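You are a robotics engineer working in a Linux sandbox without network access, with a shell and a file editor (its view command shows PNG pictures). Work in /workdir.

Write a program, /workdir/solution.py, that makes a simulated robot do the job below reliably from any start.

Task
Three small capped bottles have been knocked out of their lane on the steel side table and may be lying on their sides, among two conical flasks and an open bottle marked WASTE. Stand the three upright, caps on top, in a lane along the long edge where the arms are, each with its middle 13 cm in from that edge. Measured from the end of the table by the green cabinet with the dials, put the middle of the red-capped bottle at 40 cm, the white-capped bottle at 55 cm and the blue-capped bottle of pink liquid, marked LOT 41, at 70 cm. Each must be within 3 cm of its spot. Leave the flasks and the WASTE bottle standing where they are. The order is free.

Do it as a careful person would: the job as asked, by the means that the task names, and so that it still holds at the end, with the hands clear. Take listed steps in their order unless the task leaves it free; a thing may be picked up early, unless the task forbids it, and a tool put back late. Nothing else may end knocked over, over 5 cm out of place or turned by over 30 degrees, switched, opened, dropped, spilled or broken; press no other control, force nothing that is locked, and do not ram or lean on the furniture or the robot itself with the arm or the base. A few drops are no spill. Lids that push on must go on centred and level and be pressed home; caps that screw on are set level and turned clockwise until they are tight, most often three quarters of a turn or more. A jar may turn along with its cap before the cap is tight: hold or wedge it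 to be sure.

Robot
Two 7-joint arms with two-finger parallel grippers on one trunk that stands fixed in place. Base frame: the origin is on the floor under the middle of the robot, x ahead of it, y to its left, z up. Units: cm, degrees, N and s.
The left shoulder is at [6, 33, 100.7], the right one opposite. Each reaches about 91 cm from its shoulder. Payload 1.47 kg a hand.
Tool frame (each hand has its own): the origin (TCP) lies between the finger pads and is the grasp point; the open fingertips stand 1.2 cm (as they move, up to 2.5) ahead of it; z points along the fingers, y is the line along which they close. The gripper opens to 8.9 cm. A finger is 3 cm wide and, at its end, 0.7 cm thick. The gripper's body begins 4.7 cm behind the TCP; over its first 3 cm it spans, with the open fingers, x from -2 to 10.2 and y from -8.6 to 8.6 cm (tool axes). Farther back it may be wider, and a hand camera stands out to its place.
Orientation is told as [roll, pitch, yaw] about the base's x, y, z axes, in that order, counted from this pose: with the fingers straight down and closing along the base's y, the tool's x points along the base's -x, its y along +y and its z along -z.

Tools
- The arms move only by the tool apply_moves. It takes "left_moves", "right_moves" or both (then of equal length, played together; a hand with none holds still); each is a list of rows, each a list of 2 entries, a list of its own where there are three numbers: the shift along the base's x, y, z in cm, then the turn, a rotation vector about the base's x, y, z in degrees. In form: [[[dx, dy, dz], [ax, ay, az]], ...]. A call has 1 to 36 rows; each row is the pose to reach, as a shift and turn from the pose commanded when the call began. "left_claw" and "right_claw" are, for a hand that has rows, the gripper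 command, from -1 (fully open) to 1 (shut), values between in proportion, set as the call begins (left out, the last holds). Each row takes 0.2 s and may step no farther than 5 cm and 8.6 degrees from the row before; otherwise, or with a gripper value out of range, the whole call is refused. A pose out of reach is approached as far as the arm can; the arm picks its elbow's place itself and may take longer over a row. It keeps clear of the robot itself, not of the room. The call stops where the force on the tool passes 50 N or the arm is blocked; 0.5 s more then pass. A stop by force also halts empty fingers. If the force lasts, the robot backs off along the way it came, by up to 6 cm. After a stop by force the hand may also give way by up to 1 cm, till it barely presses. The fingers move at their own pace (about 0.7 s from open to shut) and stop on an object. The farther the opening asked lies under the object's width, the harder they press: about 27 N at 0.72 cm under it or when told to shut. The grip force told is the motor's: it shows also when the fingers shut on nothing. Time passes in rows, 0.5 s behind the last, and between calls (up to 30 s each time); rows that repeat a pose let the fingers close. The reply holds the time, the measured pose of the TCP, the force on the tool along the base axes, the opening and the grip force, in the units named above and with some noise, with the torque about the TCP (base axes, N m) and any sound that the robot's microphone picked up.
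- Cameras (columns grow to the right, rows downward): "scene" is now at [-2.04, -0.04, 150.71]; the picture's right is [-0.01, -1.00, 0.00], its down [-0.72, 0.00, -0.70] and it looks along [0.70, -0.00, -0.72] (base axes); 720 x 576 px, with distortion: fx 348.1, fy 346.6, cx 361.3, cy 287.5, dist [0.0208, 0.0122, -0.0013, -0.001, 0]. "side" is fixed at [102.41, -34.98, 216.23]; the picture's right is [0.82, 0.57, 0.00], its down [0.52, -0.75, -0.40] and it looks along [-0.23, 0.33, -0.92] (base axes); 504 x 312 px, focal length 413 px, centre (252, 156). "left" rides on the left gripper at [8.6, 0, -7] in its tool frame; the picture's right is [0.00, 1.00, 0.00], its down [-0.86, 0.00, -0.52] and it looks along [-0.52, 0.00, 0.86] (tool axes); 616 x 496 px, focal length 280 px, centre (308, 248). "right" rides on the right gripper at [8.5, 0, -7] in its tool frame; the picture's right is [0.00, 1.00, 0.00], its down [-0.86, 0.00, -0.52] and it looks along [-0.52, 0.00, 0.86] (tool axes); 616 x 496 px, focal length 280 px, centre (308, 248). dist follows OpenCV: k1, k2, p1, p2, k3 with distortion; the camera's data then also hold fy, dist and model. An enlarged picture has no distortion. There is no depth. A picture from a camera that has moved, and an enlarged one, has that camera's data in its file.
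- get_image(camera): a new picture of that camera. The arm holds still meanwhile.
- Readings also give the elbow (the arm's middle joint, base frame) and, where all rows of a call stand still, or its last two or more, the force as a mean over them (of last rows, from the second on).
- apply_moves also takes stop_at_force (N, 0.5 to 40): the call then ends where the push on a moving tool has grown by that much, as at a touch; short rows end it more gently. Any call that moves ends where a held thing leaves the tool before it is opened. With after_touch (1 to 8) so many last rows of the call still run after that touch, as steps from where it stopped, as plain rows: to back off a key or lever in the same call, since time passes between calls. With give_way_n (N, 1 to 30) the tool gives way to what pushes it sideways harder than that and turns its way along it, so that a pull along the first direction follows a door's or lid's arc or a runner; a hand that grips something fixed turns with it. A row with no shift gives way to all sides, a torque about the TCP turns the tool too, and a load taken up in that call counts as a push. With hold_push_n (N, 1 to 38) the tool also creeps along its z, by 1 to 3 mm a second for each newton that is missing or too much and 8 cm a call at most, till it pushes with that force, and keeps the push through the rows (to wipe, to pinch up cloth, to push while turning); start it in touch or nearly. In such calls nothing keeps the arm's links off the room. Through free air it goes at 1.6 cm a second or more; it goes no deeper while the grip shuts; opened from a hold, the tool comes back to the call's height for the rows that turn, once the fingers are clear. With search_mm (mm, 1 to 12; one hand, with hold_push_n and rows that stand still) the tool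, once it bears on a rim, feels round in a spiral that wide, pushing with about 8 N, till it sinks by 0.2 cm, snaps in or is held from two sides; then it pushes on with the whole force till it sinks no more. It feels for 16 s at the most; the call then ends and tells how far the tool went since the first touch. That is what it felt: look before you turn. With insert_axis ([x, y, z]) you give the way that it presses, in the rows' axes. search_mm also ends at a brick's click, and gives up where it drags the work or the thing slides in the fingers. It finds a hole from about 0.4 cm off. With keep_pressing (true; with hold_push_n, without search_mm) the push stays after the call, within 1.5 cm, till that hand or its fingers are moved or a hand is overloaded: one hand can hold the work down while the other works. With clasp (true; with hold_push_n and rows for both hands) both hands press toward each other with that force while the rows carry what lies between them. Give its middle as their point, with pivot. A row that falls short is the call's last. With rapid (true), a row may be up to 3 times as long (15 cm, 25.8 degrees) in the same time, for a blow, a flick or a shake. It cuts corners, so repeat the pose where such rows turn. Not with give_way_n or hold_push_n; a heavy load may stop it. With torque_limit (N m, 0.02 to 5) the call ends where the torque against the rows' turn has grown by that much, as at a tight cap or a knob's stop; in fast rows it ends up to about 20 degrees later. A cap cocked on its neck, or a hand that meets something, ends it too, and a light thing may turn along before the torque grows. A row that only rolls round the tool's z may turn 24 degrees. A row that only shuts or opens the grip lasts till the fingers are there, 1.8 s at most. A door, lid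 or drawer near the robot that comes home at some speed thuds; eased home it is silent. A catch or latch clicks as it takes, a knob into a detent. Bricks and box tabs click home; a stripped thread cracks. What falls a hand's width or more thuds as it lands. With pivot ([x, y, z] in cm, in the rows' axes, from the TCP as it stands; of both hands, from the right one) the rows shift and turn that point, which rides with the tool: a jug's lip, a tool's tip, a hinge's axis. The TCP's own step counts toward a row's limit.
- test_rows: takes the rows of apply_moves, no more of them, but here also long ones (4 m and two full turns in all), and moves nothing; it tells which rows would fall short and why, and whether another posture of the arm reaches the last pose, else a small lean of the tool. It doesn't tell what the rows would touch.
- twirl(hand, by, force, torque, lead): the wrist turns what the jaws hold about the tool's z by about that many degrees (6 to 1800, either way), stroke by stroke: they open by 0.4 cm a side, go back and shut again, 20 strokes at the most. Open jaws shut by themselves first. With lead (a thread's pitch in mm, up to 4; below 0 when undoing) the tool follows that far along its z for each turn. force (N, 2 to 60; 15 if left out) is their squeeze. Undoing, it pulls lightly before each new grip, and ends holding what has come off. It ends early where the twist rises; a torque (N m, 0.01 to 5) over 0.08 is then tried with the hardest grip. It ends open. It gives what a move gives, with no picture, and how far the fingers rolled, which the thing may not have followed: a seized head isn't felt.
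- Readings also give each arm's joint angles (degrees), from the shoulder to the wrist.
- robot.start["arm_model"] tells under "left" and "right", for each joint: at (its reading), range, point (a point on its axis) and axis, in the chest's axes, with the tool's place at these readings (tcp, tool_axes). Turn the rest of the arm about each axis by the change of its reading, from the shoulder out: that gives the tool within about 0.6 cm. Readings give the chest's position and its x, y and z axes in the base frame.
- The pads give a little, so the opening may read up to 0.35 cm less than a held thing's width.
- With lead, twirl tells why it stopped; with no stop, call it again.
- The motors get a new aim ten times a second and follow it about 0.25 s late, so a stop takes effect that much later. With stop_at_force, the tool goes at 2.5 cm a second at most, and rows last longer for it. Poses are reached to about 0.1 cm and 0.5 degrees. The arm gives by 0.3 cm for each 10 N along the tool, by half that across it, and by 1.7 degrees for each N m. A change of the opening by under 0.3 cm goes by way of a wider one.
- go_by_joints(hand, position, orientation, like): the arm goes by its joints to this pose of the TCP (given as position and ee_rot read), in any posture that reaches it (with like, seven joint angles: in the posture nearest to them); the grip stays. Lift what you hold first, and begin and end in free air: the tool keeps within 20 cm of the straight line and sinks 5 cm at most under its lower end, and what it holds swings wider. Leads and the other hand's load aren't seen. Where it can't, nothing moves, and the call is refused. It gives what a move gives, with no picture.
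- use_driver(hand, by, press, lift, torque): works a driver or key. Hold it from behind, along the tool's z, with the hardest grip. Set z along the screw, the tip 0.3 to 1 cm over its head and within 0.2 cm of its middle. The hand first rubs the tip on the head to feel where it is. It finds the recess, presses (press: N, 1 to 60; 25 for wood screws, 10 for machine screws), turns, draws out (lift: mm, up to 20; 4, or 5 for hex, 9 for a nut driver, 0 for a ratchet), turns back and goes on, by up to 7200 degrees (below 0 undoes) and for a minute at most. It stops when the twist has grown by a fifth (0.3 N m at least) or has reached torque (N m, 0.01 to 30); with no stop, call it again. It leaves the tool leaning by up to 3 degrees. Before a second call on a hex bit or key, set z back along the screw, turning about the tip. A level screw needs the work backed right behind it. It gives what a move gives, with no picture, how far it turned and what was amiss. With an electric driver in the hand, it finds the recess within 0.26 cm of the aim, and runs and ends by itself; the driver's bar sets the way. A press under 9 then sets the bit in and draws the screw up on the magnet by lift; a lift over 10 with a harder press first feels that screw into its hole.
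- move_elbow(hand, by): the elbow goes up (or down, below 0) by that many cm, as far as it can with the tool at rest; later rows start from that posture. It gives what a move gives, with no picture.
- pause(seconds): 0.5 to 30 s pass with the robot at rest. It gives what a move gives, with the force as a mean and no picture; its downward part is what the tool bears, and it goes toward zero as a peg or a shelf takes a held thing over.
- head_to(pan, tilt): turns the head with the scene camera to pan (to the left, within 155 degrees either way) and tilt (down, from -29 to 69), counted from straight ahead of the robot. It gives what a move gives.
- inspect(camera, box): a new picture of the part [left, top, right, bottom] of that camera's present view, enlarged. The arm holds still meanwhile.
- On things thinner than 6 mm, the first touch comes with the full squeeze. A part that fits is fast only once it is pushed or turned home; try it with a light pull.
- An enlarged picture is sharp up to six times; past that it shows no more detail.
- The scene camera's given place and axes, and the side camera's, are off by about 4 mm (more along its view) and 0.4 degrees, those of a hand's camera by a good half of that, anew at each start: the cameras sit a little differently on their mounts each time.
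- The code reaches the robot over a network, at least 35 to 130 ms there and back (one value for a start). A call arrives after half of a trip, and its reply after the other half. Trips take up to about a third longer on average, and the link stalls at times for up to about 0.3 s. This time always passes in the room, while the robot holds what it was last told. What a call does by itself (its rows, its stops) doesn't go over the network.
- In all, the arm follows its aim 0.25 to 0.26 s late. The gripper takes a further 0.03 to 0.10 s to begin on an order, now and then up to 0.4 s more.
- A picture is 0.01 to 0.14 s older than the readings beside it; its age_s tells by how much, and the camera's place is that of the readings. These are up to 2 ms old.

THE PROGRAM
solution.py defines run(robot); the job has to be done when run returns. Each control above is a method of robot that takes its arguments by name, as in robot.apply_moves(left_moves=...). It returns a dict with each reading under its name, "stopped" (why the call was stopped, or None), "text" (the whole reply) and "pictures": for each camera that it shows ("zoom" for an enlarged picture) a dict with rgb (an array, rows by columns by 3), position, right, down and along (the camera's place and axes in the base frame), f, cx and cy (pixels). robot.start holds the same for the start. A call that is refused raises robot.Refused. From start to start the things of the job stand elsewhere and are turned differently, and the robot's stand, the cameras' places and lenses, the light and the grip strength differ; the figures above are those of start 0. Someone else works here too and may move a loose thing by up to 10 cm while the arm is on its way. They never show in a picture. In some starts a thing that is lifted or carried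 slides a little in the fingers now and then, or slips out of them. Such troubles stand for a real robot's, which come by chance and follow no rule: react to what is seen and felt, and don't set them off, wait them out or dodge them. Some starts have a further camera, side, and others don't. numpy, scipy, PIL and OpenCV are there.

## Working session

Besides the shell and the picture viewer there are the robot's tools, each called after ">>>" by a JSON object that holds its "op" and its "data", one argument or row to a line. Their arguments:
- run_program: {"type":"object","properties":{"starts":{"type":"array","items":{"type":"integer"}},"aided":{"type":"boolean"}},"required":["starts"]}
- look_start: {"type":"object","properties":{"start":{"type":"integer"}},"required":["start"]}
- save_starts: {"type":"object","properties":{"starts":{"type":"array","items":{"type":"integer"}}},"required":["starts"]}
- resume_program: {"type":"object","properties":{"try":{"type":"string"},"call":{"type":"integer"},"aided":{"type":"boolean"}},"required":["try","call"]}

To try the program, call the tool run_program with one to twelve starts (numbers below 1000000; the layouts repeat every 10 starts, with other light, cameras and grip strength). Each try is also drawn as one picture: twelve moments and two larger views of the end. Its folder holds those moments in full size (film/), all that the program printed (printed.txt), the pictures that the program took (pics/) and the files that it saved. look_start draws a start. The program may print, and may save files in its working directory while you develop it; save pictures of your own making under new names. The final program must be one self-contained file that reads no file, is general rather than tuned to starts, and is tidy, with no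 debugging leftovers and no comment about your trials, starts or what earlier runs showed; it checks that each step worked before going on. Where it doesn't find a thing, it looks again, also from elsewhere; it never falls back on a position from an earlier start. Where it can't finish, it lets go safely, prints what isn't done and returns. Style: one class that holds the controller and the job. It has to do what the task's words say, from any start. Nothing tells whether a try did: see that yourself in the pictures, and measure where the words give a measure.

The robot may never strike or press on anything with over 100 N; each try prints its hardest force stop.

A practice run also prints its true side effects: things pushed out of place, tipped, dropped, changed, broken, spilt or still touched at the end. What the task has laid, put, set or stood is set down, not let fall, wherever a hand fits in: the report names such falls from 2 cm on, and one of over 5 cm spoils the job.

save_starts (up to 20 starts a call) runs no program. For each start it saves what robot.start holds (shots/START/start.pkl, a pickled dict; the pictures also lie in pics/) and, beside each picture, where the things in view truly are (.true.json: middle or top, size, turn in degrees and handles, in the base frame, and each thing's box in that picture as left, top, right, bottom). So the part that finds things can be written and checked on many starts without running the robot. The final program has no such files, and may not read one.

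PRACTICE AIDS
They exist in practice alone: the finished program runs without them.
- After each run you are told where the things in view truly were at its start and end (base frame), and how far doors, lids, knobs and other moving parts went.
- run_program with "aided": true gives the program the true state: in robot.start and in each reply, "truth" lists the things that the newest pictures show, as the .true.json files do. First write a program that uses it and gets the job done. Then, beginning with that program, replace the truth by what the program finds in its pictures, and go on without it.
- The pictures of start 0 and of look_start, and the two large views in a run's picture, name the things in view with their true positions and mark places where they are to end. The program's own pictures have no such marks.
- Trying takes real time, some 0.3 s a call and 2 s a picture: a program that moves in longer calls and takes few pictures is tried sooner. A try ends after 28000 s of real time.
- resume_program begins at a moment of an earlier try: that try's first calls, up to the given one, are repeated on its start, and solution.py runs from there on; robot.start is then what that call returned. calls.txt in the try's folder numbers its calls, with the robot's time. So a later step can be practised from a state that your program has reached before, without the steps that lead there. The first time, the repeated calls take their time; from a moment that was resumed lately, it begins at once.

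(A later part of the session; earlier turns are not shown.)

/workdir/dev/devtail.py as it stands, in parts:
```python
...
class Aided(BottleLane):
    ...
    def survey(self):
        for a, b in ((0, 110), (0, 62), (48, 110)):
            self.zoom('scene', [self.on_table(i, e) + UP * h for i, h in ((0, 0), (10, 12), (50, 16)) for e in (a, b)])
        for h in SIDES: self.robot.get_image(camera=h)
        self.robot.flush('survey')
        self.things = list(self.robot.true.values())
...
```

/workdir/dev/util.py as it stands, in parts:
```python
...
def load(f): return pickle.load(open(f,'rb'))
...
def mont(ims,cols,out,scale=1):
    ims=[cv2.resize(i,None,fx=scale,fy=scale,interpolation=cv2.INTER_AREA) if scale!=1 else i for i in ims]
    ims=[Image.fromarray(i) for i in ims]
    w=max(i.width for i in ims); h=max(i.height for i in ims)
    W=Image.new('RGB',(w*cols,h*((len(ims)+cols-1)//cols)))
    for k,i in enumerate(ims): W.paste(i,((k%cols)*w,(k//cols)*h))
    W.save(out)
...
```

```bash
cd /workdir && cat dev/p3_plan.py dev/p4_ctrl.py
```

```text
# ---------------------------------------------------------------- ways of the hand

def arm_posture(shoulder, poses):
    """Joint angles, wrist point and forearm direction along a path, with the elbow up."""
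    side = np.sign(shoulder[1])
    fingers = poses[:, :3, 2]
    wrist = behind = poses[:, :3, 3] - HAND_LENGTH * fingers
    for _ in range(6):
        reach = wrist - shoulder
        span = np.clip(np.linalg.norm(reach, axis=1), 10, UPPER_ARM + FOREARM - 0.01)
        outward, rise = unit(reach * (1, 1, 0)), np.arcsin(unit(reach)[:, 2])
        at_shoulder = np.arccos((span ** 2 + UPPER_ARM ** 2 - FOREARM ** 2) / (2 * span * UPPER_ARM))
        at_wrist = np.arccos((span ** 2 + FOREARM ** 2 - UPPER_ARM ** 2) / (2 * span * FOREARM))
        slope = (rise - at_wrist - np.radians(FOREARM_CRANK))[:, None]
        forearm = outward * np.cos(slope) + UP * np.sin(slope)
        bend = unit(forearm - fingers * dot(forearm, fingers)[:, None])
        wrist = behind - WRIST_OFFSET * bend
    joints = np.column_stack([
        -side * np.degrees(np.arctan2(outward[:, 1], outward[:, 0])),
        90 - np.degrees(rise + at_shoulder) - UPPER_ARM_CRANK,
        np.zeros(len(poses)),
        np.degrees(at_shoulder + at_wrist) + UPPER_ARM_CRANK + FOREARM_CRANK,
        -side * angle_about(forearm, -UP, fingers),
        np.degrees(np.arccos(np.clip(dot(forearm, fingers), -1, 1))),
        -side * angle_about(fingers, bend, poses[:, :3, 0]),
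    ])
    return np.unwrap(joints, period=360, axis=0), wrist, forearm


def penalty(value, free, limit, weight):
    """Zero up to `free`, growing to `weight` at `limit`, infinite beyond it."""
    share = (value - free) / (limit - free)
    return np.inf if share > 1 else weight * max(share, 0) ** 2


def fingertip_lead(opening):
    """How far the fingertips stand ahead of the TCP."""
    return np.interp(opening, [3.5, 5.6, 7.5, FULL_OPENING], [2.5, 2.25, 1.8, 1.2])


def finger_balls(opening):
    lead, half = fingertip_lead(opening), opening / 2
    one = [(x, half + 0.35, lead - 0.4, 0.45) for x in (-1.1, 0, 1.1)]
    one += [(x, half + 0.75, lead - back, 0.85) for x in (-0.8, 0.8) for back in (1.6, 3.2)]
    one += [(0, half + 1.3, lead - 4.6, 1.3)]
    return np.vstack([one, np.array(one) * (1, -1, 1, 1)])


def bottle_balls(name):
    """Balls (in the bottle's frame) that cover a bottle."""
    radius, profile = radius_of(name), PROFILES[name]
    rim = np.column_stack([heading(np.arange(0, 360, 45.0)) * (radius - 0.6) + 0.6 * UP, np.full(8, 0.6)])
    core = [(0, 0, level, radius) for level in np.linspace(radius, profile[2, 0] - 0.5, 3)]
    return np.vstack([rim, core, [(0, 0, profile[-1, 0] - 1.2, 2.2)]])


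def bottle_frame(bottle, roll):
    """Frame at the bottle's foot with z along it and x toward the side the hand comes from."""
    side = heading(0.0) if is_upright(bottle) else UP
    return frame(bottle.foot, bottle.axis, turn(bottle.axis * roll) @ side)


def grasp_pose(bottle, grasp):
    """The tool's pose on a bottle: as deep as the fingertips' clearance of the table allows."""
    toward_hand = bottle_frame(bottle, grasp.roll)[:3, 0]
    lean, radius = np.radians(grasp.lean), radius_of(bottle.name)
    fingers = -np.sin(lean) * bottle.axis - np.cos(lean) * toward_hand
    below_top = 5.0 if grasp.lean > 40 else height_of(bottle.name) / 2 + 0.2
    point = bottle.foot + bottle.axis * (height_of(bottle.name) - below_top)
    pose = frame(point, fingers, grasp.camera * bottle.axis)
    if is_upright(bottle):
        return shifted(pose, -0.5 * fingers)
    tip_drop = np.abs(pose[2, :3]) @ (1.4, radius + 0.7, fingertip_lead(2 * radius))
    return shifted(pose, -fingers * max(0.3, (tip_drop + 0.55 - radius) / -fingers[2]))


def carry_path(held, name, target, route, top):
    """Poses of the bottle's frame from `held` to just over the target, low over the table.

    A route is (yaw, first, second, lift): the bottle's middle goes to `first`, turns on the way
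    to `second` and goes on to the target, with its lowest point `lift` over the table top.
    """
    yaw, first, second, lift = route
    half = height_of(name) / 2
    tilt = swing(held[:3, 2], turn(-yaw * UP) @ target.axis)
    corners = np.array([held[:3, 3] + half * held[:3, 2], first, second, middle_of(target)]) * (1, 1, 0)
    counts = np.linalg.norm(np.diff(corners, axis=0), axis=1) / 1.8
    counts[1] = max(counts[1], np.hypot(yaw, np.linalg.norm(tilt)) / 7.4)
    marks = np.concatenate([[0], np.cumsum(counts + 1e-3)])
    steps = np.linspace(min(0.6, marks[-1]), marks[-1], int(marks[-1]) + 2)
    share = np.interp(steps, marks, [0, 0, 1, 1])[:, None]
    rotations = turn(share * yaw * UP) @ turn(share * tilt) @ held[:3, :3]
    middles = np.column_stack([np.interp(steps, marks, column) for column in corners.T])
    rise = np.clip(np.abs(rotations[:, 2, 2]), 0, 1)
    middles[:, 2] = top + lift + half * rise + radius_of(name) * np.sqrt(1 - rise ** 2)
    path = make_pose(rotations, middles - half * rotations[:, :, 2])
    return np.concatenate([path[:-1], shifted(path[-1], -np.arange(0, lift - CARRY_HEIGHT + 0.1, 1.5)[:, None] * UP)])
class BottleLane:
    """Controls the robot and does the job."""

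    def __init__(self, robot):
        self.robot = robot
        self.state = robot.start
        chest = make_pose(np.transpose(self.state["chest axes"]), self.state["chest position"])
        self.shoulders = {hand: transform(chest, np.array(arm["point"]))[0]
                          for hand, arm in self.state["arm_model"].items()}
        self.table = None       # frame at the near corner by the cabinet: x inward, y along the edge
        self.things = []
        self.failures = []      # (bottle, hand, lean, camera) of grasps that went wrong
        self.least_room = 0.4

    @property
    def top(self):
        return self.table[2, 3]

    def things_but(self, name):
        return [thing for thing in self.things if thing.name != name]

    def bottle(self, name):
        return next((thing for thing in self.things if thing.name == name), None)

    def on_table(self, inset, from_end):
        return self.table[:3] @ (inset, from_end, 0, 1)

    def spot(self, name):
        return self.on_table(LANE_INSET, SPOTS[name])

    # ------------------------------------------------------------ moving

    def pose(self, hand):
        rotation = Rotation.from_euler("xyz", self.state[f"{hand}_ee_rot"], degrees=True).as_matrix()
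        return make_pose(rotation @ TOOL_AT_ZERO, self.state[f"{hand}_position"])

    def rows(self, hand, path):
        now = self.pose(hand)
        return np.stack([path[:, :3, 3] - now[:3, 3], turn_vector(path[:, :3, :3] @ now[:3, :3].T)], axis=1)

    def is_at(self, hand, pose):
        shift, angle = np.linalg.norm(self.rows(hand, pose[None])[0], axis=1)
        return shift < 0.7 and angle < 4

    def move(self, hand, poses, step=3.5, **options):
        """Go through the poses, keeping the elbow up; True if the last one was reached."""
        path = resample([self.pose(hand), *poses], step)
        for part in np.array_split(path, (len(path) - 1) // 12 + 1):
            rows = self.rows(hand, resample([self.pose(hand), *part], 4.8, 8.4))
            self.state = self.robot.apply_moves(**{f"{hand}_moves": rows.tolist()}, **options)
            if self.state["stopped"] or not self.is_at(hand, part[-1]):
                return False
            self.keep_elbow_up(hand)
        return True

    def keep_elbow_up(self, hand):
        joints = arm_posture(self.shoulders[hand], self.pose(hand)[None])[0][0]
        highest = self.shoulders[hand][2] + UPPER_ARM * np.cos(np.radians(joints[1] + UPPER_ARM_CRANK))
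        sag = highest - self.state[f"{hand}_elbow"][2]
        if sag > 3:
            self.state = self.robot.move_elbow(hand=hand, by=float(sag))

    def can_follow(self, hand, path):
        path = path[np.unique(np.linspace(0, len(path) - 1, 36).round().astype(int))]
        return "fall short" not in self.robot.test_rows(**{f"{hand}_moves": self.rows(hand, path).tolist()})["text"]

    def travel(self, hand, pose):
        """Go through free air to a pose, ending with the elbow up."""
        angles = Rotation.from_matrix(pose[:3, :3] @ TOOL_AT_ZERO.T).as_euler("xyz", degrees=True)
        joints = arm_posture(self.shoulders[hand], pose[None])[0][0]
        try:
            self.state = self.robot.go_by_joints(hand=hand, position=pose[:3, 3].tolist(),
                                                 orientation=angles.tolist(), like=joints.tolist())
        except self.robot.Refused:
            return self.move(hand, [pose])
        return self.is_at(hand, pose)

    def set_opening(self, hand, opening):
        claw = float(np.clip(1 - 2 * opening / FULL_OPENING, -1, 1))
        still = [[[0, 0, 0], [0, 0, 0]]] * 2
        self.state = self.robot.apply_moves(**{f"{hand}_moves": still, f"{hand}_claw": claw})

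    def holds(self, hand, name):
        return abs(self.state[f"{hand}_width"] + 0.15 - 2 * radius_of(name)) < 0.55

    def park(self, hand, outlook=0):
        """Bring a hand beside the lane, from where its camera overlooks the table."""
        ahead, aside, above, azimuth, dip = OUTLOOKS[outlook]
        side = SIDES[hand]
        across = side * aside if side > 0 else max(-aside, self.table[1, 3] + 20)
        fingers = heading(-side * azimuth) * np.cos(np.radians(dip)) - UP * np.sin(np.radians(dip))
        return self.travel(hand, frame((ahead, across, self.top + above), fingers, UP))

    def withdraw(self, hand):
        """Back out along the fingers and rise clear of the things on the table."""
        high, near, _ = self.way_in(self.pose(hand))
        if self.pose(hand)[2, 3] < self.top + SAFE_HEIGHT - 1:
            self.move(hand, [near], step=2.0)
            self.move(hand, [high])
```

```bash
cd /workdir && cat dev/p4_planm.py dev/p5_job.py
```

```text
    # ------------------------------------------------------------ planning

    def way_in(self, pose):
        """From the safe height down to a pose, the last stretch along the fingers."""
        near = shifted(pose, -APPROACH * pose[:3, 2])
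        return np.array([shifted(near, UP * max(self.top + SAFE_HEIGHT - near[2, 3], 0)), near, pose])

    def way_cost(self, hand, path, opening, others, load=None):
        """Cost of a path of the tool for cramped room and awkward joints; infinite if it can't be gone."""
        shoulder = self.shoulders[hand]
        joints, wrist, forearm = arm_posture(shoulder, path)
        cost = (penalty(np.linalg.norm(wrist - shoulder, axis=1).max(), 61, 64.3, 4)
                + penalty(joints[:, 3].max(), 145, 165, 4)
                + penalty(np.abs(joints[:, 4]).max(), 135, 170, 6)
                + penalty(joints[:, 5].min(), 28, 8, 8)
                + penalty(joints[:, 5].max(), 120, 150, 4)
                + penalty(np.abs(joints[:, 6]).max(), 150, 173, 8))
        if np.isinf(cost):
            return cost
        balls = np.vstack([HAND_BALLS, finger_balls(opening)])
        arm = wrist[:, None] - np.arange(0, 33, 8)[:, None] * forearm[:, None]
        points = np.concatenate([arm, transform(path, balls[:, :3])], axis=1)
        radii = np.concatenate([np.full(arm.shape[1], 6.5), balls[:, 3]])

        bulky = arm.shape[1] + len(HAND_BALLS)
        inset, from_end, above = np.moveaxis(transform(np.linalg.inv(self.table), points[:, :bulky]), -1, 0)
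        to_table = np.hypot(np.minimum(inset, 0), np.maximum(above, 0))
        cost += penalty((np.minimum(to_table, from_end + 5) - radii[:bulky]).min(), 2.5, 0.6, 4)

        room = np.full(len(path), WANTED_ROOM)
        for thing in others:
            room = np.minimum(room, (distance_to(thing, points) - radii).min(axis=1))
            if load is not None:
                gaps = (distance_to(thing, transform(path, load[:, :3])) - load[:, 3]).min(axis=1)
                leaving = np.logical_and.accumulate(gaps >= np.maximum.accumulate(gaps) - 0.15)
                room = np.minimum(room, np.where(leaving, WANTED_ROOM, gaps))
        return cost + (np.inf if room.min() < self.least_room else 2 * (WANTED_ROOM - room.min()) ** 2)

    def entry_cost(self, grasp, pose, others):
        return self.way_cost(grasp.hand, resample(self.way_in(pose)[[0, 0, 1, 2]], 1.5), grasp.opening, others)

    def grasps_of(self, bottle):
        """The possible grasps of a bottle with their costs, cheapest first."""
        others = self.things_but(bottle.name)
        rolls = np.arange(0, 360, 15) if is_upright(bottle) else (0, -5, 5, -10, 10)
        openings = (FULL_OPENING, 2 * radius_of(bottle.name) + 1.2)
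        found = []
        for hand, (lean, camera, cost), roll, opening in itertools.product(SIDES, GRIPS, rolls, openings):
            if is_upright(bottle) and lean <= 0:
                continue
            grasp = Grasp(hand, lean, camera, roll, opening)
            cost += 2 * (opening < FULL_OPENING) + (0 if is_upright(bottle) else 0.03 * roll ** 2)
            cost += 4 * self.failures.count((bottle.name, hand, lean, camera))
            found.append((cost + self.entry_cost(grasp, grasp_pose(bottle, grasp), others), grasp))
        return sorted(pair for pair in found if np.isfinite(pair[0]))

    def routes(self, bottle, target, yaw):
        """Routes from a bottle's place to the target with their costs, cheapest first."""
        start, end = middle_of(bottle) * (1, 1, 0), middle_of(target) * (1, 1, 0)
        inward, along = self.table[:3, 0], self.table[:3, 1]
        level = start - inward * max((start - end) @ inward, 0)
        firsts = [start, start - 3 * inward, start - 6 * inward, level, level - 5 * inward, end,
                  level - 6 * along, level + 6 * along, start - 6 * bottle.axis * (1, 1, 0)]
        pairs = [(a, b) for a in firsts for b in (a, end, end - 6 * inward)]
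        pairs = np.unique(np.round(pairs, 2), axis=0)
        found = []
        for (first, second), extra in itertools.product(pairs, (0, 7.5, 16.5)):
            legs = np.linalg.norm(np.diff([start, first, second, end], axis=0), axis=1)
            inset = min((point - self.table[:3, 3]) @ inward for point in (first, second))
            cost = legs @ (0.08, 0.05, 0.08) + penalty(inset, LANE_INSET, 5.5, 4) + 3 * extra
            found.append((cost, (yaw, first, second, CARRY_HEIGHT + extra)))
        return sorted(found, key=lambda pair: pair[0])

    def tool_path(self, bottle, grasp, target, route):
        """The tool's path with the bottle in it, from the lift to just over the target."""
        held = bottle_frame(bottle, grasp.roll)
        return carry_path(held, bottle.name, target, route, self.top) @ np.linalg.inv(held) @ grasp_pose(bottle, grasp)

    def plan_move(self, bottle, target, grasps):
        """The cheapest way to bring a bottle to the target in one grasp, or None."""
        others = self.things_but(bottle.name)
        balls = bottle_balls(bottle.name)
        if is_upright(target):
            yaws = np.arange(-195, 196, 15.0)
        else:
            yaws = angle_about(UP, bottle.axis, target.axis) % 360 - np.array([0, 360])
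        endings = []
        for grasp_cost, grasp in grasps[:16]:
            held = bottle_frame(bottle, grasp.roll)
            hold = np.linalg.inv(held) @ grasp_pose(bottle, grasp)
            for yaw in yaws:
                yawed = turn(yaw * UP) @ held[:3, :3]
                placed = make_pose(turn(swing(yawed[:, 2], target.axis)) @ yawed, target.foot)
                cost = grasp_cost + abs(yaw) / 120 + self.entry_cost(grasp, placed @ hold, others)
                if np.isfinite(cost):
                    endings.append((cost, grasp, yaw, hold))

        best = Plan(np.inf, None, None, None)
        for base, grasp, yaw, hold in sorted(endings, key=lambda ending: ending[0])[:24]:
            load = np.column_stack([transform(np.linalg.inv(hold), balls[:, :3]), balls[:, 3]])
            for route_cost, route in self.routes(bottle, target, yaw):
                if base + route_cost >= best.cost - 0.5:
                    break
                path = self.tool_path(bottle, grasp, target, route)
                cost = base + route_cost + self.way_cost(grasp.hand, path, 2 * radius_of(bottle.name), others, load)
                if cost < best.cost:
                    best = Plan(cost, grasp, target, route)
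        return best if best.grasp else None
    # ------------------------------------------------------------ the job

    def pick_up(self, bottle, plan):
        """Grip the bottle as planned. Returns the bottle as last seen, or None if it isn't in the hand."""
        hand = plan.grasp.hand
        high, near, _ = self.way_in(grasp_pose(bottle, plan.grasp))
        if not (self.travel(hand, high) and self.move(hand, [near])):
            return None
        bottle = self.look_closely(hand, bottle)
        if bottle is None:
            return None
        way = resample(self.way_in(grasp_pose(bottle, plan.grasp))[[1, 1, 2]], 2.0)
        if not self.can_follow(hand, np.concatenate([way, self.tool_path(bottle, *plan[1:])])):
            return None
        if plan.grasp.opening < FULL_OPENING:
            self.set_opening(hand, plan.grasp.opening)
        if not self.move(hand, way, stop_at_force=8):
            return None
        self.set_opening(hand, 0)
        return bottle if self.holds(hand, bottle.name) else None

    def carry_out(self, bottle, plan):
        hand = plan.grasp.hand
        seen = self.pick_up(bottle, plan)
        ok = False
        if seen is not None:
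            if self.move(hand, self.tool_path(seen, *plan[1:])):
                self.in_hand(hand, seen)
                self.move(hand, [shifted(self.pose(hand), -2.5 * UP)], step=0.3, stop_at_force=4)
                ok = True
        if not ok:
            self.failures.append((bottle.name, *plan.grasp[:3]))
        self.set_opening(hand, plan.grasp.opening)
        self.withdraw(hand)
        if plan.grasp.opening < FULL_OPENING:
            self.set_opening(hand, FULL_OPENING)
        self.park(hand)
```

```bash
cd /workdir && cat dev/devtail.py dev/run_collect.py; echo ------; cat dev/v1.py dev/t_table.py dev/util.py
```

```text
# ================================================================ development only
import pickle, time
NAMES = {'standard bottle': 'red', 'pure water bottle': 'white', 'sample bottle': 'blue'}

class Spy:
    """Logs calls, saves pictures and keeps the latest truth."""
    def __init__(s, robot):
        s.r = robot; s.start = robot.start; s.Refused = robot.Refused; s.n = 0; s.tag = ''; s.true = {}; s.last = robot.start
        s.log = open('log.txt', 'w', buffering=1); s.note(robot.start); s.group = []
        pickle.dump(robot.start, open('start.pkl', 'wb'))
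    def say(s, *a): print(*a, file=s.log)
    def note(s, r):
        T = r.get('truth') or []
        caps = [np.array(t['centre']) for t in T if t['name'] == 'bottle cap']
        for t in T:
            if t['name'] == 'side table top': s.corner = np.array(t['top']) - [38, 56, 0]
            if t['name'] in NAMES:
                n = NAMES[t['name']]; c = np.array(t['centre']); L = t['size'][2]
                near = [k for k in caps if abs(np.linalg.norm(k - c) - (L / 2 - .62)) < .2]
                if near: ax = unit(near[0] - c)
                elif t['tilt'] < 3: ax = UP
                elif n in s.true: ax = s.true[n].axis
                else: ax = np.array([-1., 0, 0])
                if n not in s.true:
                    s.true[n + '_o'] = Thing('waste' if n == 'white' else 'flask', np.array([c[0] + (15.6 if n == 'white' else 9.8), c[1] + .6, 85]), UP)
                s.true[n] = Thing(n, c - ax * L / 2, ax)
        for t in T:
            if t['name'] in ('waste bottle', 'conical flask'):
                c = np.array(t['centre']); nm = 'waste' if 'waste' in t['name'] else 'flask'
                ks = [k for k in s.true if s.true[k].name == nm]
                if ks:
                    k = min(ks, key=lambda k: np.linalg.norm(s.true[k].foot - c)); s.true[k] = Thing(nm, np.array([c[0], c[1], 85]), UP)
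    def flush(s, tag, **extra):
        pickle.dump(dict(tag=tag, pics=s.group, true=[tuple(t) for t in s.true.values()], corner=getattr(s, 'corner', None), state={k: v for k, v in s.last.items() if k not in ('pictures', 'truth', 'arm_model')}, **extra), open(f'g{s.n:03d}_{tag}.pkl', 'wb'))
        s.say(f'   saved g{s.n:03d}_{tag}', 'TRUE', [(n, middle_of(s.true[n]).round(1).tolist(), s.true[n].axis.round(2).tolist()) for n in SPOTS if n in s.true])
        s.n += 1; s.group = []
    def __getattr__(s, name):
        def call(**kw):
            try: r = getattr(s.r, name)(**kw)
            except s.Refused as e:
                s.say('REFUSED', name, e); raise
            if r.get('pictures'):
                s.note(r); p = dict(list(r['pictures'].values())[0]); p['cam'] = kw.get('camera'); p['box'] = kw.get('box'); s.group.append(p)
            elif name == 'test_rows': s.say('  test_rows', r['text'])
            else:
                s.last = r
                h = kw.get('hand') or ('left' if 'left_moves' in kw else 'right')
                extra = [l for l in r['text'].split('\n') if not l.startswith(('left_', 'right_', 'time', 'chest', 'head')) and 'joints allow' not in l]
                extra = ['TOUCH' if 'as much as was asked' in l else l for l in extra]
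                s.say(f"  {r['time']:.1f} {name[:5]} {h[0]}", np.round(r[h + '_position'], 1).tolist(), 'w', r[h + '_width'], 'Fz', r[h + '_force'][2], 'J', np.round(r[h + '_joint angles']).astype(int).tolist(), 'E', np.round(r[h + '_elbow']).astype(int).tolist(), *(['!!'] + extra if extra else []))
            return r
        return call

class Aided(BottleLane):
    def zoom(self, cam, pts):
        p = self.scene; P = np.array(pts) - p['position']; z = P @ p['along']
        u = p['cx'] + p['f'] * (P @ p['right']) / z; v = p['cy'] + p['f'] * (P @ p['down']) / z
        self.robot.inspect(camera=cam, box=[max(int(u.min()), 0), max(int(v.min()), 0), min(int(u.max()), 720), min(int(v.max()), 576)])
    def survey(self):
        for a, b in ((0, 110), (0, 62), (48, 110)):
            self.zoom('scene', [self.on_table(i, e) + UP * h for i, h in ((0, 0), (10, 12), (50, 16)) for e in (a, b)])
        for h in SIDES: self.robot.get_image(camera=h)
        self.robot.flush('survey')
        self.things = list(self.robot.true.values())
    def look_closely(self, hand, bottle):
        self.robot.get_image(camera=hand); self.robot.flush('near', name=bottle.name)
        t = self.robot.true[bottle.name]
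        if np.linalg.norm(t.foot - bottle.foot) > .3: self.robot.say('MOVED', t, bottle)
        return t if np.linalg.norm(t.foot - bottle.foot) < 1.5 else None
    def in_hand(self, hand, bottle):
        self.robot.get_image(camera=hand); self.robot.get_image(camera='left' if hand == 'right' else 'right'); self.robot.flush('held', name=bottle.name, hand=hand)
    def begin(self):
        self.table = make_pose(np.eye(3), self.robot.corner)
        for h in SIDES: self.park(h)
        self.robot.head_to(pan=0, tilt=42)
        self.scene = self.robot.get_image(camera='scene')['pictures']['scene']; self.robot.flush('table')
        self.survey()
    def bring(self, name, target):
        b = self.bottle(name); plan = self.plan_move(b, target, self.grasps_of(b))
        if plan is None or plan.cost > 20: return False
        self.robot.say('PLAN', name, round(plan.cost, 1), tuple(plan.grasp), plan.route, target)
        self.carry_out(b, plan); self.survey(); return True
    def scramble(self, count, rng):
        for k in range(count):
            for _ in range(25):
                name = rng.choice(['red', 'white', 'white', 'blue']); c = self.on_table(rng.uniform(9, 30), rng.uniform(18, 92))
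                if rng.random() < .25 or is_upright(self.bottle(name)): t = Thing(name, c, UP)
                else:
                    ax = heading(rng.uniform(0, 360)); t = Thing(name, c + UP * radius_of(name) - ax * height_of(name) / 2, ax)
                if min(distance_to(o, middle_of(t)) for o in self.things_but(name)) > 6 and self.bring(name, t): break

def seed_of(robot): return int(abs(sum(robot.start['left_position']) * 100 + robot.start['right_position'][0] * 7700))

def run(robot):
    j = Aided(Spy(robot)); j.begin()
    j.scramble(6, np.random.default_rng(seed_of(robot)))
------
import itertools
from collections import namedtuple
import cv2, numpy as np
from scipy.spatial.transform import Rotation
UP=np.array([0.,0,1])
TABLE_LENGTH,TABLE_WIDTH=110.,73.
View=namedtuple('View','eye lens sharp soft rgb')
def prepare_view(pic):
    rgb=pic['rgb']
    K=np.array([[pic['f'],0,pic['cx']-.5],[0,pic.get('fy',pic['f']),pic['cy']-.5],[0,0,1]])
    if 'dist' in pic: rgb=cv2.undistort(rgb,K,np.asarray(pic['dist'],float))
    im=cv2.GaussianBlur(rgb.astype(np.float32),(0,0),0.8)
    gx=cv2.Sobel(im,-1,1,0)/8; gy=cv2.Sobel(im,-1,0,1)/8
    e=(gx*gx+gy*gy).mean(2)
    F=np.dstack([(gy*gy-gx*gx).mean(2),-2*(gx*gy).mean(2)])
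    loc=cv2.GaussianBlur(np.sqrt(e),(0,0),4)
    F/=(e+1.5**2+(1.2*loc)**2)[...,None]
    lens=K@np.array([pic['right'],pic['down'],pic['along']])
    return View(np.asarray(pic['position'],np.float32),lens.astype(np.float32),cv2.GaussianBlur(F,(0,0),1.),cv2.GaussianBlur(F,(0,0),pic['f']/80),rgb)
def project(v,P):
    q=(P.astype(np.float32)-v.eye)@v.lens.T
    return q[...,:2]/np.maximum(q[...,2:],.1)
def sample(im,px): return cv2.remap(im,px,None,cv2.INTER_LINEAR)
def outline(par):
    x,y,z,yaw=par.T; a=np.radians(yaw)
    inw=np.stack([np.cos(a),np.sin(a),0*a],1)[:,None]; al=np.cross(UP,inw)
    c=np.array([[0,0],[0,TABLE_LENGTH],[TABLE_WIDTH,TABLE_LENGTH],[TABLE_WIDTH,0],[0,0]])
    pts=np.vstack([np.linspace(c[i],c[i+1],n,endpoint=False) for i,n in enumerate((24,12,16,20))]+[c[:1]])
    return (par[:,None,:3]+pts[:,:1]*inw+pts[:,1:]*al).astype(np.float32)
def tscore(views,par,soft):
    out=[]
    for ch in np.array_split(par,len(par)//4000+1):
        P=outline(ch); s=0
        for v in views:
            q=project(v,P); t=(q[:,1:]-q[:,:-1]).view(np.complex64)[...,0]; m=(q[:,1:]+q[:,:-1])/2
            F=sample(v.soft if soft else v.sharp,m).view(np.complex64)[...,0]
            s=s+(F*np.conj(t*t)).real.__truediv__(abs(t)**2+1e-6).mean(1)
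        out.append(s/len(views))
    return np.concatenate(out)
def climb(fn,par,steps,rounds=6):
    mv=np.array(list(itertools.product((0,-1,1),repeat=len(steps))))*steps
    for k in range(rounds):
        tr=par[:,None]+mv*0.65**k
        sc=fn(tr.reshape(-1,par.shape[1])).reshape(len(par),-1)
        par=tr[np.arange(len(par)),sc.argmax(1)]
    return par,sc.max(1)
def grid(*ax): return np.stack(np.meshgrid(*ax,indexing='ij'),-1).reshape(-1,len(ax)).astype(float)
def find_table(views):
    g=grid(np.arange(30,76,2),np.arange(-86,-25,2),np.arange(76,96,2),np.arange(-15,16,2))
    s=tscore(views,g,True); top=g[np.argsort(-s)[:80]]
    par,sc=climb(lambda p:tscore(views,p,False),top,[1,1,1,1])
    o=np.argsort(-sc); return par[o],sc[o]
import sys,os,json,time; sys.path.insert(0,'dev')
from v1 import *
from util import load
E=[]
for s in sorted(map(int,os.listdir('shots'))):
    d=load(f'shots/{s}/start.pkl')
    top=[x for x in json.load(open(f'shots/{s}/pics/000_scene.true.json'))['things'] if 'top' in x][0]['top']
    t0=time.time()
    views=[prepare_view(d['pictures'][c]) for c in('scene','left','right')]
    par,sc=find_table(views); e=par-[top[0]-38,top[1]-56,85,0]
    far=np.abs(e).max(1)>2
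    E.append(e[0])
    if np.abs(e[0]).max()>0.7 or s<6: print(s,e[0].round(2),round(sc[0],3),'next',e[far][:1].round(1),sc[far][:1].round(3),round(time.time()-t0,1))
E=np.array(E); print(np.median(E,0),E.std(0),np.abs(E).max(0))
import numpy as np, cv2, pickle, glob
from PIL import Image
from scipy.spatial.transform import Rotation as Rot
R0=np.diag([-1.,1,-1])
def load(f): return pickle.load(open(f,'rb'))
def proj(p,P):
    P=np.asarray(P,float)-p['position']
    z=P@p['along']; x=P@p['right']/z; y=P@p['down']/z
    if 'dist' in p:
        k1,k2,p1,p2,k3=p['dist']; r2=x*x+y*y; g=1+k1*r2+k2*r2**2+k3*r2**3
        x,y=x*g+2*p1*x*y+p2*(r2+2*x*x),y*g+p1*(r2+2*y*y)+2*p2*x*y
    return np.stack([p['cx']+p['f']*x,p['cy']+p.get('fy',p['f'])*y],-1)
def ray(p,uv):
    uv=np.asarray(uv,float)
    K=np.array([[p['f'],0,p['cx']],[0,p.get('fy',p['f']),p['cy']],[0,0,1]])
    n=cv2.undistortPoints(uv.reshape(-1,1,2),K,np.array(p.get('dist',np.zeros(5)))).reshape(uv.shape)
    return n[...,:1]*p['right']+n[...,1:]*p['down']+p['along']
def hit(p,uv,z):
    d=ray(p,uv); return p['position']+d*((z-p['position'][2])/d[...,2:])
def mont(ims,cols,out,scale=1):
    ims=[cv2.resize(i,None,fx=scale,fy=scale,interpolation=cv2.INTER_AREA) if scale!=1 else i for i in ims]
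    ims=[Image.fromarray(i) for i in ims]
    w=max(i.width for i in ims); h=max(i.height for i in ims)
    W=Image.new('RGB',(w*cols,h*((len(ims)+cols-1)//cols)))
    for k,i in enumerate(ims): W.paste(i,((k%cols)*w,(k//cols)*h))
    W.save(out)
def pose(st,h): return np.array(st[h+'_position']),Rot.from_euler('xyz',st[h+'_ee_rot'],degrees=True).as_matrix()@R0
def line(im,p,A,B,col,n=12):
    q=proj(p,np.linspace(A,B,n)); cv2.polylines(im,[np.round(q*16).astype(np.int32)],False,col,1,cv2.LINE_AA,4)
```

```bash
cd /workdir && ls runs; ls runs/008_start11; python3 - <<'E'
import sys; sys.path.insert(0,'dev')
from util import *
g=load(sorted(glob.glob('runs/008_start11/g*survey.pkl'))[0])
for p in g['pics']: print({k:(v if k!='rgb' else v.shape) for k,v in p.items()})
print(g['true'])
mont([p['rgb'] for p in g['pics']],2,'/tmp/a.png')
E
```

```text
002_start0
003_start5
004_start0
004_start5
005_start1
005_start2
005_start4
005_start5
008_start11
008_start13
008_start14
008_start16
008_start17
008_start19
calls.txt
film
film.png
g000_table.pkl
g001_survey.pkl
g002_near.pkl
g003_held.pkl
g004_survey.pkl
g005_near.pkl
g006_held.pkl
g007_survey.pkl
g008_near.pkl
g009_held.pkl
g010_survey.pkl
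g011_near.pkl
g012_held.pkl
g013_survey.pkl
g014_near.pkl
g015_held.pkl
g016_survey.pkl
g017_near.pkl
g018_held.pkl
g019_survey.pkl
log.txt
pics
printed.txt
solution.py
start.pkl
{'position': array([-1.7400e+00,  1.0000e-02,  1.5126e+02]), 'right': array([ 0.0014, -1.    ,  0.    ]), 'down': array([-0.6686, -0.001 , -0.7436]), 'along': array([ 0.7436,  0.0011, -0.6686]), 'f': 530.7, 'cx': 384.4, 'cy': 306.3, 'age_s': 0.043, 'rgb': (579, 720, 3), 'cam': 'scene', 'box': [134, 204, 558, 351]}
{'position': array([-1.7400e+00,  1.0000e-02,  1.5126e+02]), 'right': array([ 0.0014, -1.    ,  0.    ]), 'down': array([-0.6686, -0.001 , -0.7436]), 'along': array([ 0.7436,  0.0011, -0.6686]), 'f': 936.0, 'cx': 128.2, 'cy': 319.2, 'age_s': 0.05, 'rgb': (579, 720, 3), 'cam': 'scene', 'box': [319, 204, 558, 351]}
{'position': array([-1.7400e+00,  1.0000e-02,  1.5126e+02]), 'right': array([ 0.0014, -1.    ,  0.    ]), 'down': array([-0.6686, -0.001 , -0.7436]), 'along': array([ 0.7436,  0.0011, -0.6686]), 'f': 944.4, 'cx': 684.1, 'cy': 319.6, 'age_s': 0.024, 'rgb': (579, 720, 3), 'cam': 'scene', 'box': [134, 204, 373, 351]}
{'position': array([ 43.12,  33.3 , 126.4 ]), 'right': array([-0.6168, -0.7872, -0.0009]), 'down': array([-0.6126,  0.4807, -0.6275]), 'along': array([ 0.4943, -0.3865, -0.7786]), 'f': 280.1, 'cx': 308.0, 'cy': 248.0, 'age_s': 0.045, 'rgb': (496, 616, 3), 'cam': 'left', 'box': None}
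{'position': array([ 43.03, -33.31, 126.48]), 'right': array([ 0.6138, -0.7895,  0.0018]), 'down': array([-0.6139, -0.4788, -0.6276]), 'along': array([ 0.4964,  0.3841, -0.7785]), 'f': 280.1, 'cx': 308.0, 'cy': 248.0, 'age_s': 0.04, 'rgb': (496, 616, 3), 'cam': 'right', 'box': None}
[('waste', array([85.9, 12.2, 85. ]), array([0., 0., 1.])), ('white', array([76.69904896, 11.71032843, 88.1       ]), array([-0.9998514 , -0.01723882,  0.        ])), ('flask', array([83.6, 29.2, 85. ]), array([0., 0., 1.])), ('blue', array([79.45, 28.6 , 87.8 ]), array([-1.,  0.,  0.])), ('flask', array([80.3, -4.2, 85. ]), array([0., 0., 1.])), ('red', array([76.15, -4.8 , 87.8 ]), array([-1.,  0.,  0.]))]
```

View /tmp/a.png

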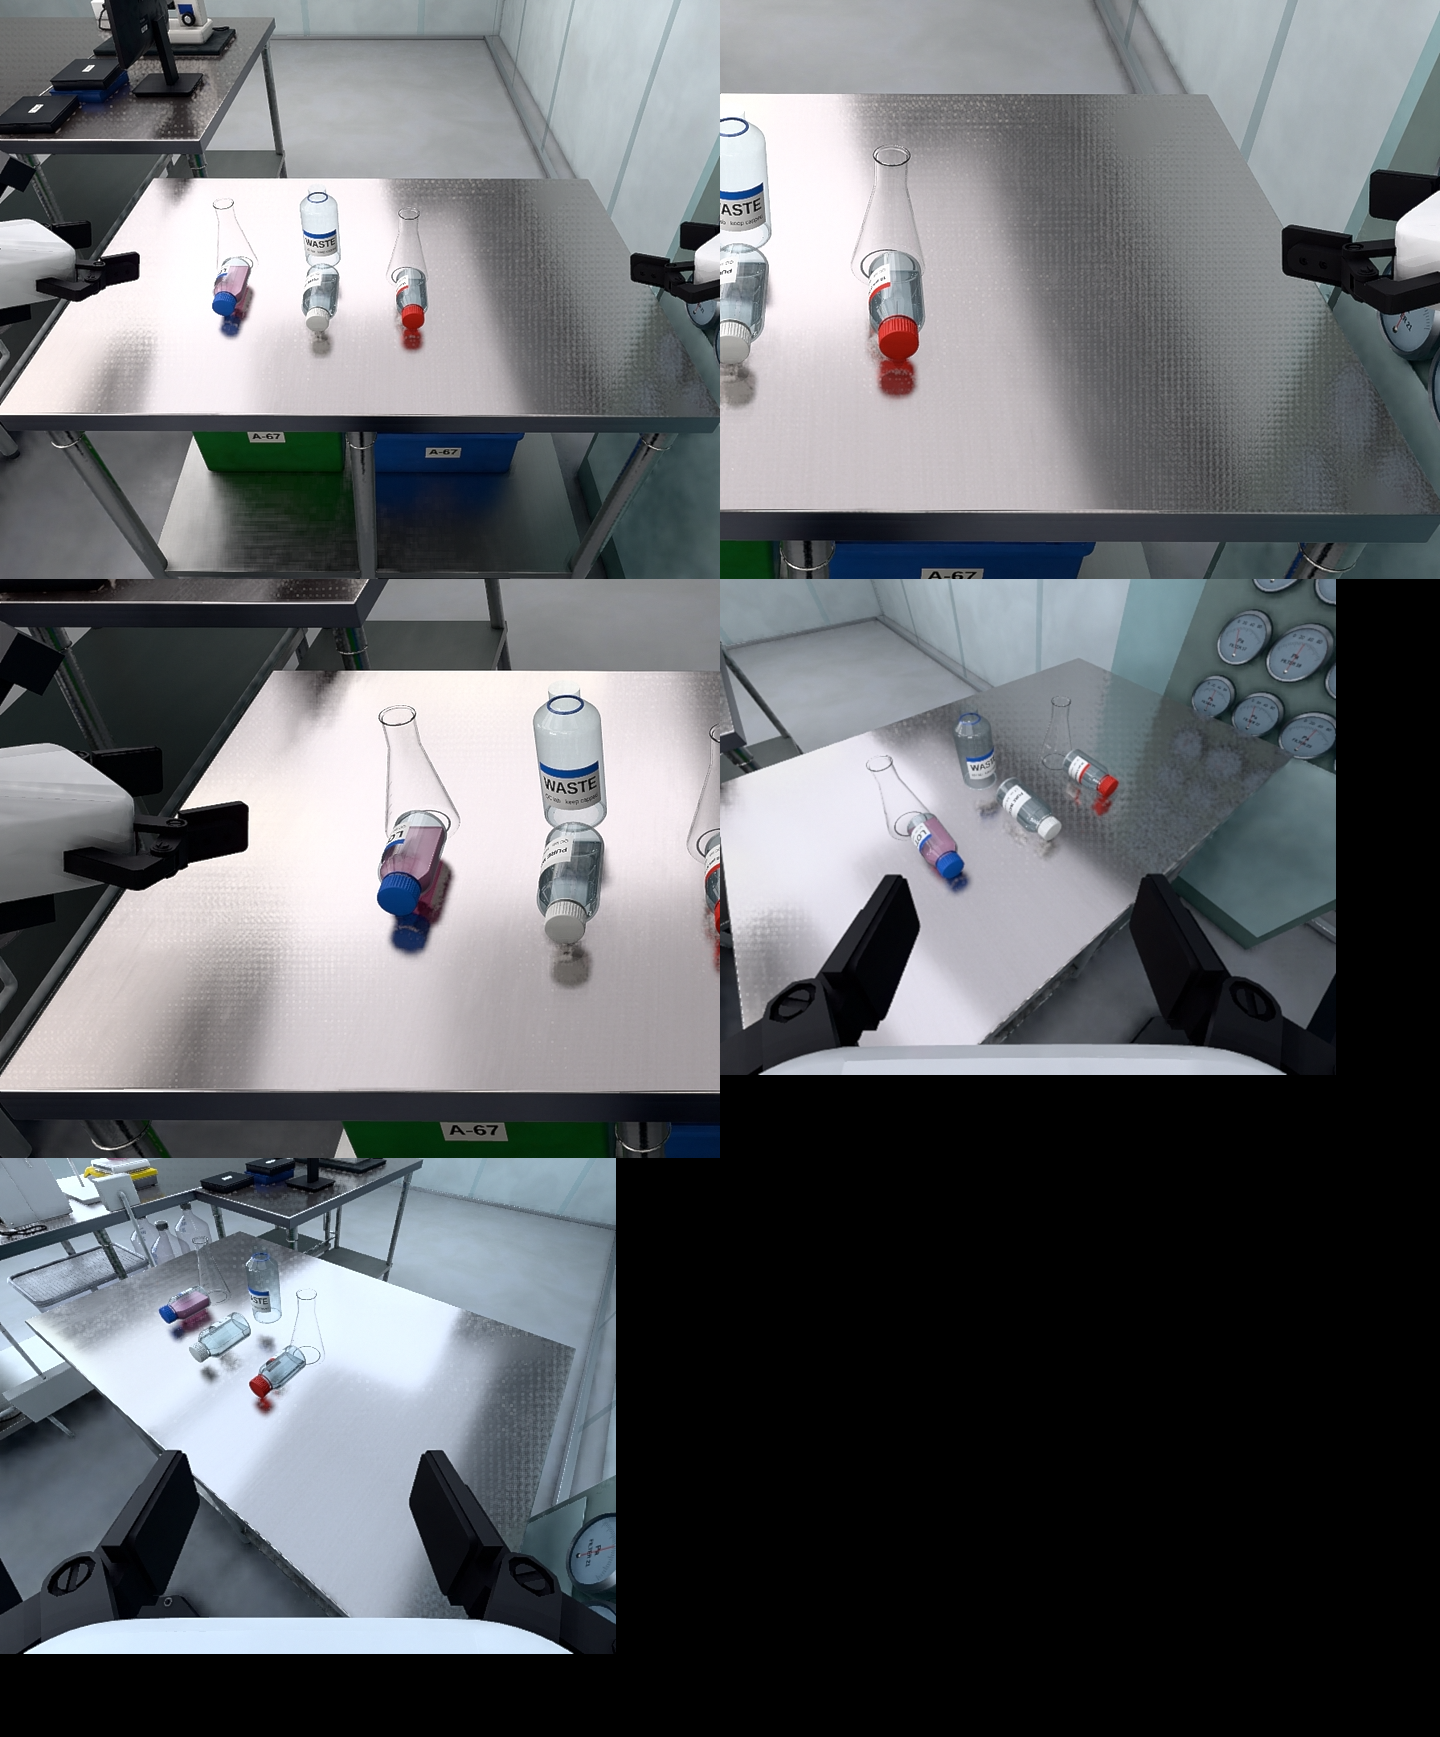

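```bash
cd /workdir && python3 - <<'E'
import sys; sys.path.insert(0,'dev')
from util import *
ims=[]
for f in sorted(glob.glob('runs/008_start11/g*near.pkl'))[:6]:
    ims.append(load(f)['pics'][0]['rgb'])
for f in sorted(glob.glob('runs/008_start11/g*held.pkl'))[:3]:
    ims.append(load(f)['pics'][0]['rgb'])
for f in sorted(glob.glob('runs/008_start11/g*held.pkl'))[:3]:
    ims.append(load(f)['pics'][1]['rgb'])
mont(ims,3,'/tmp/a.png',0.85)
E
```

```text
(no output)
```

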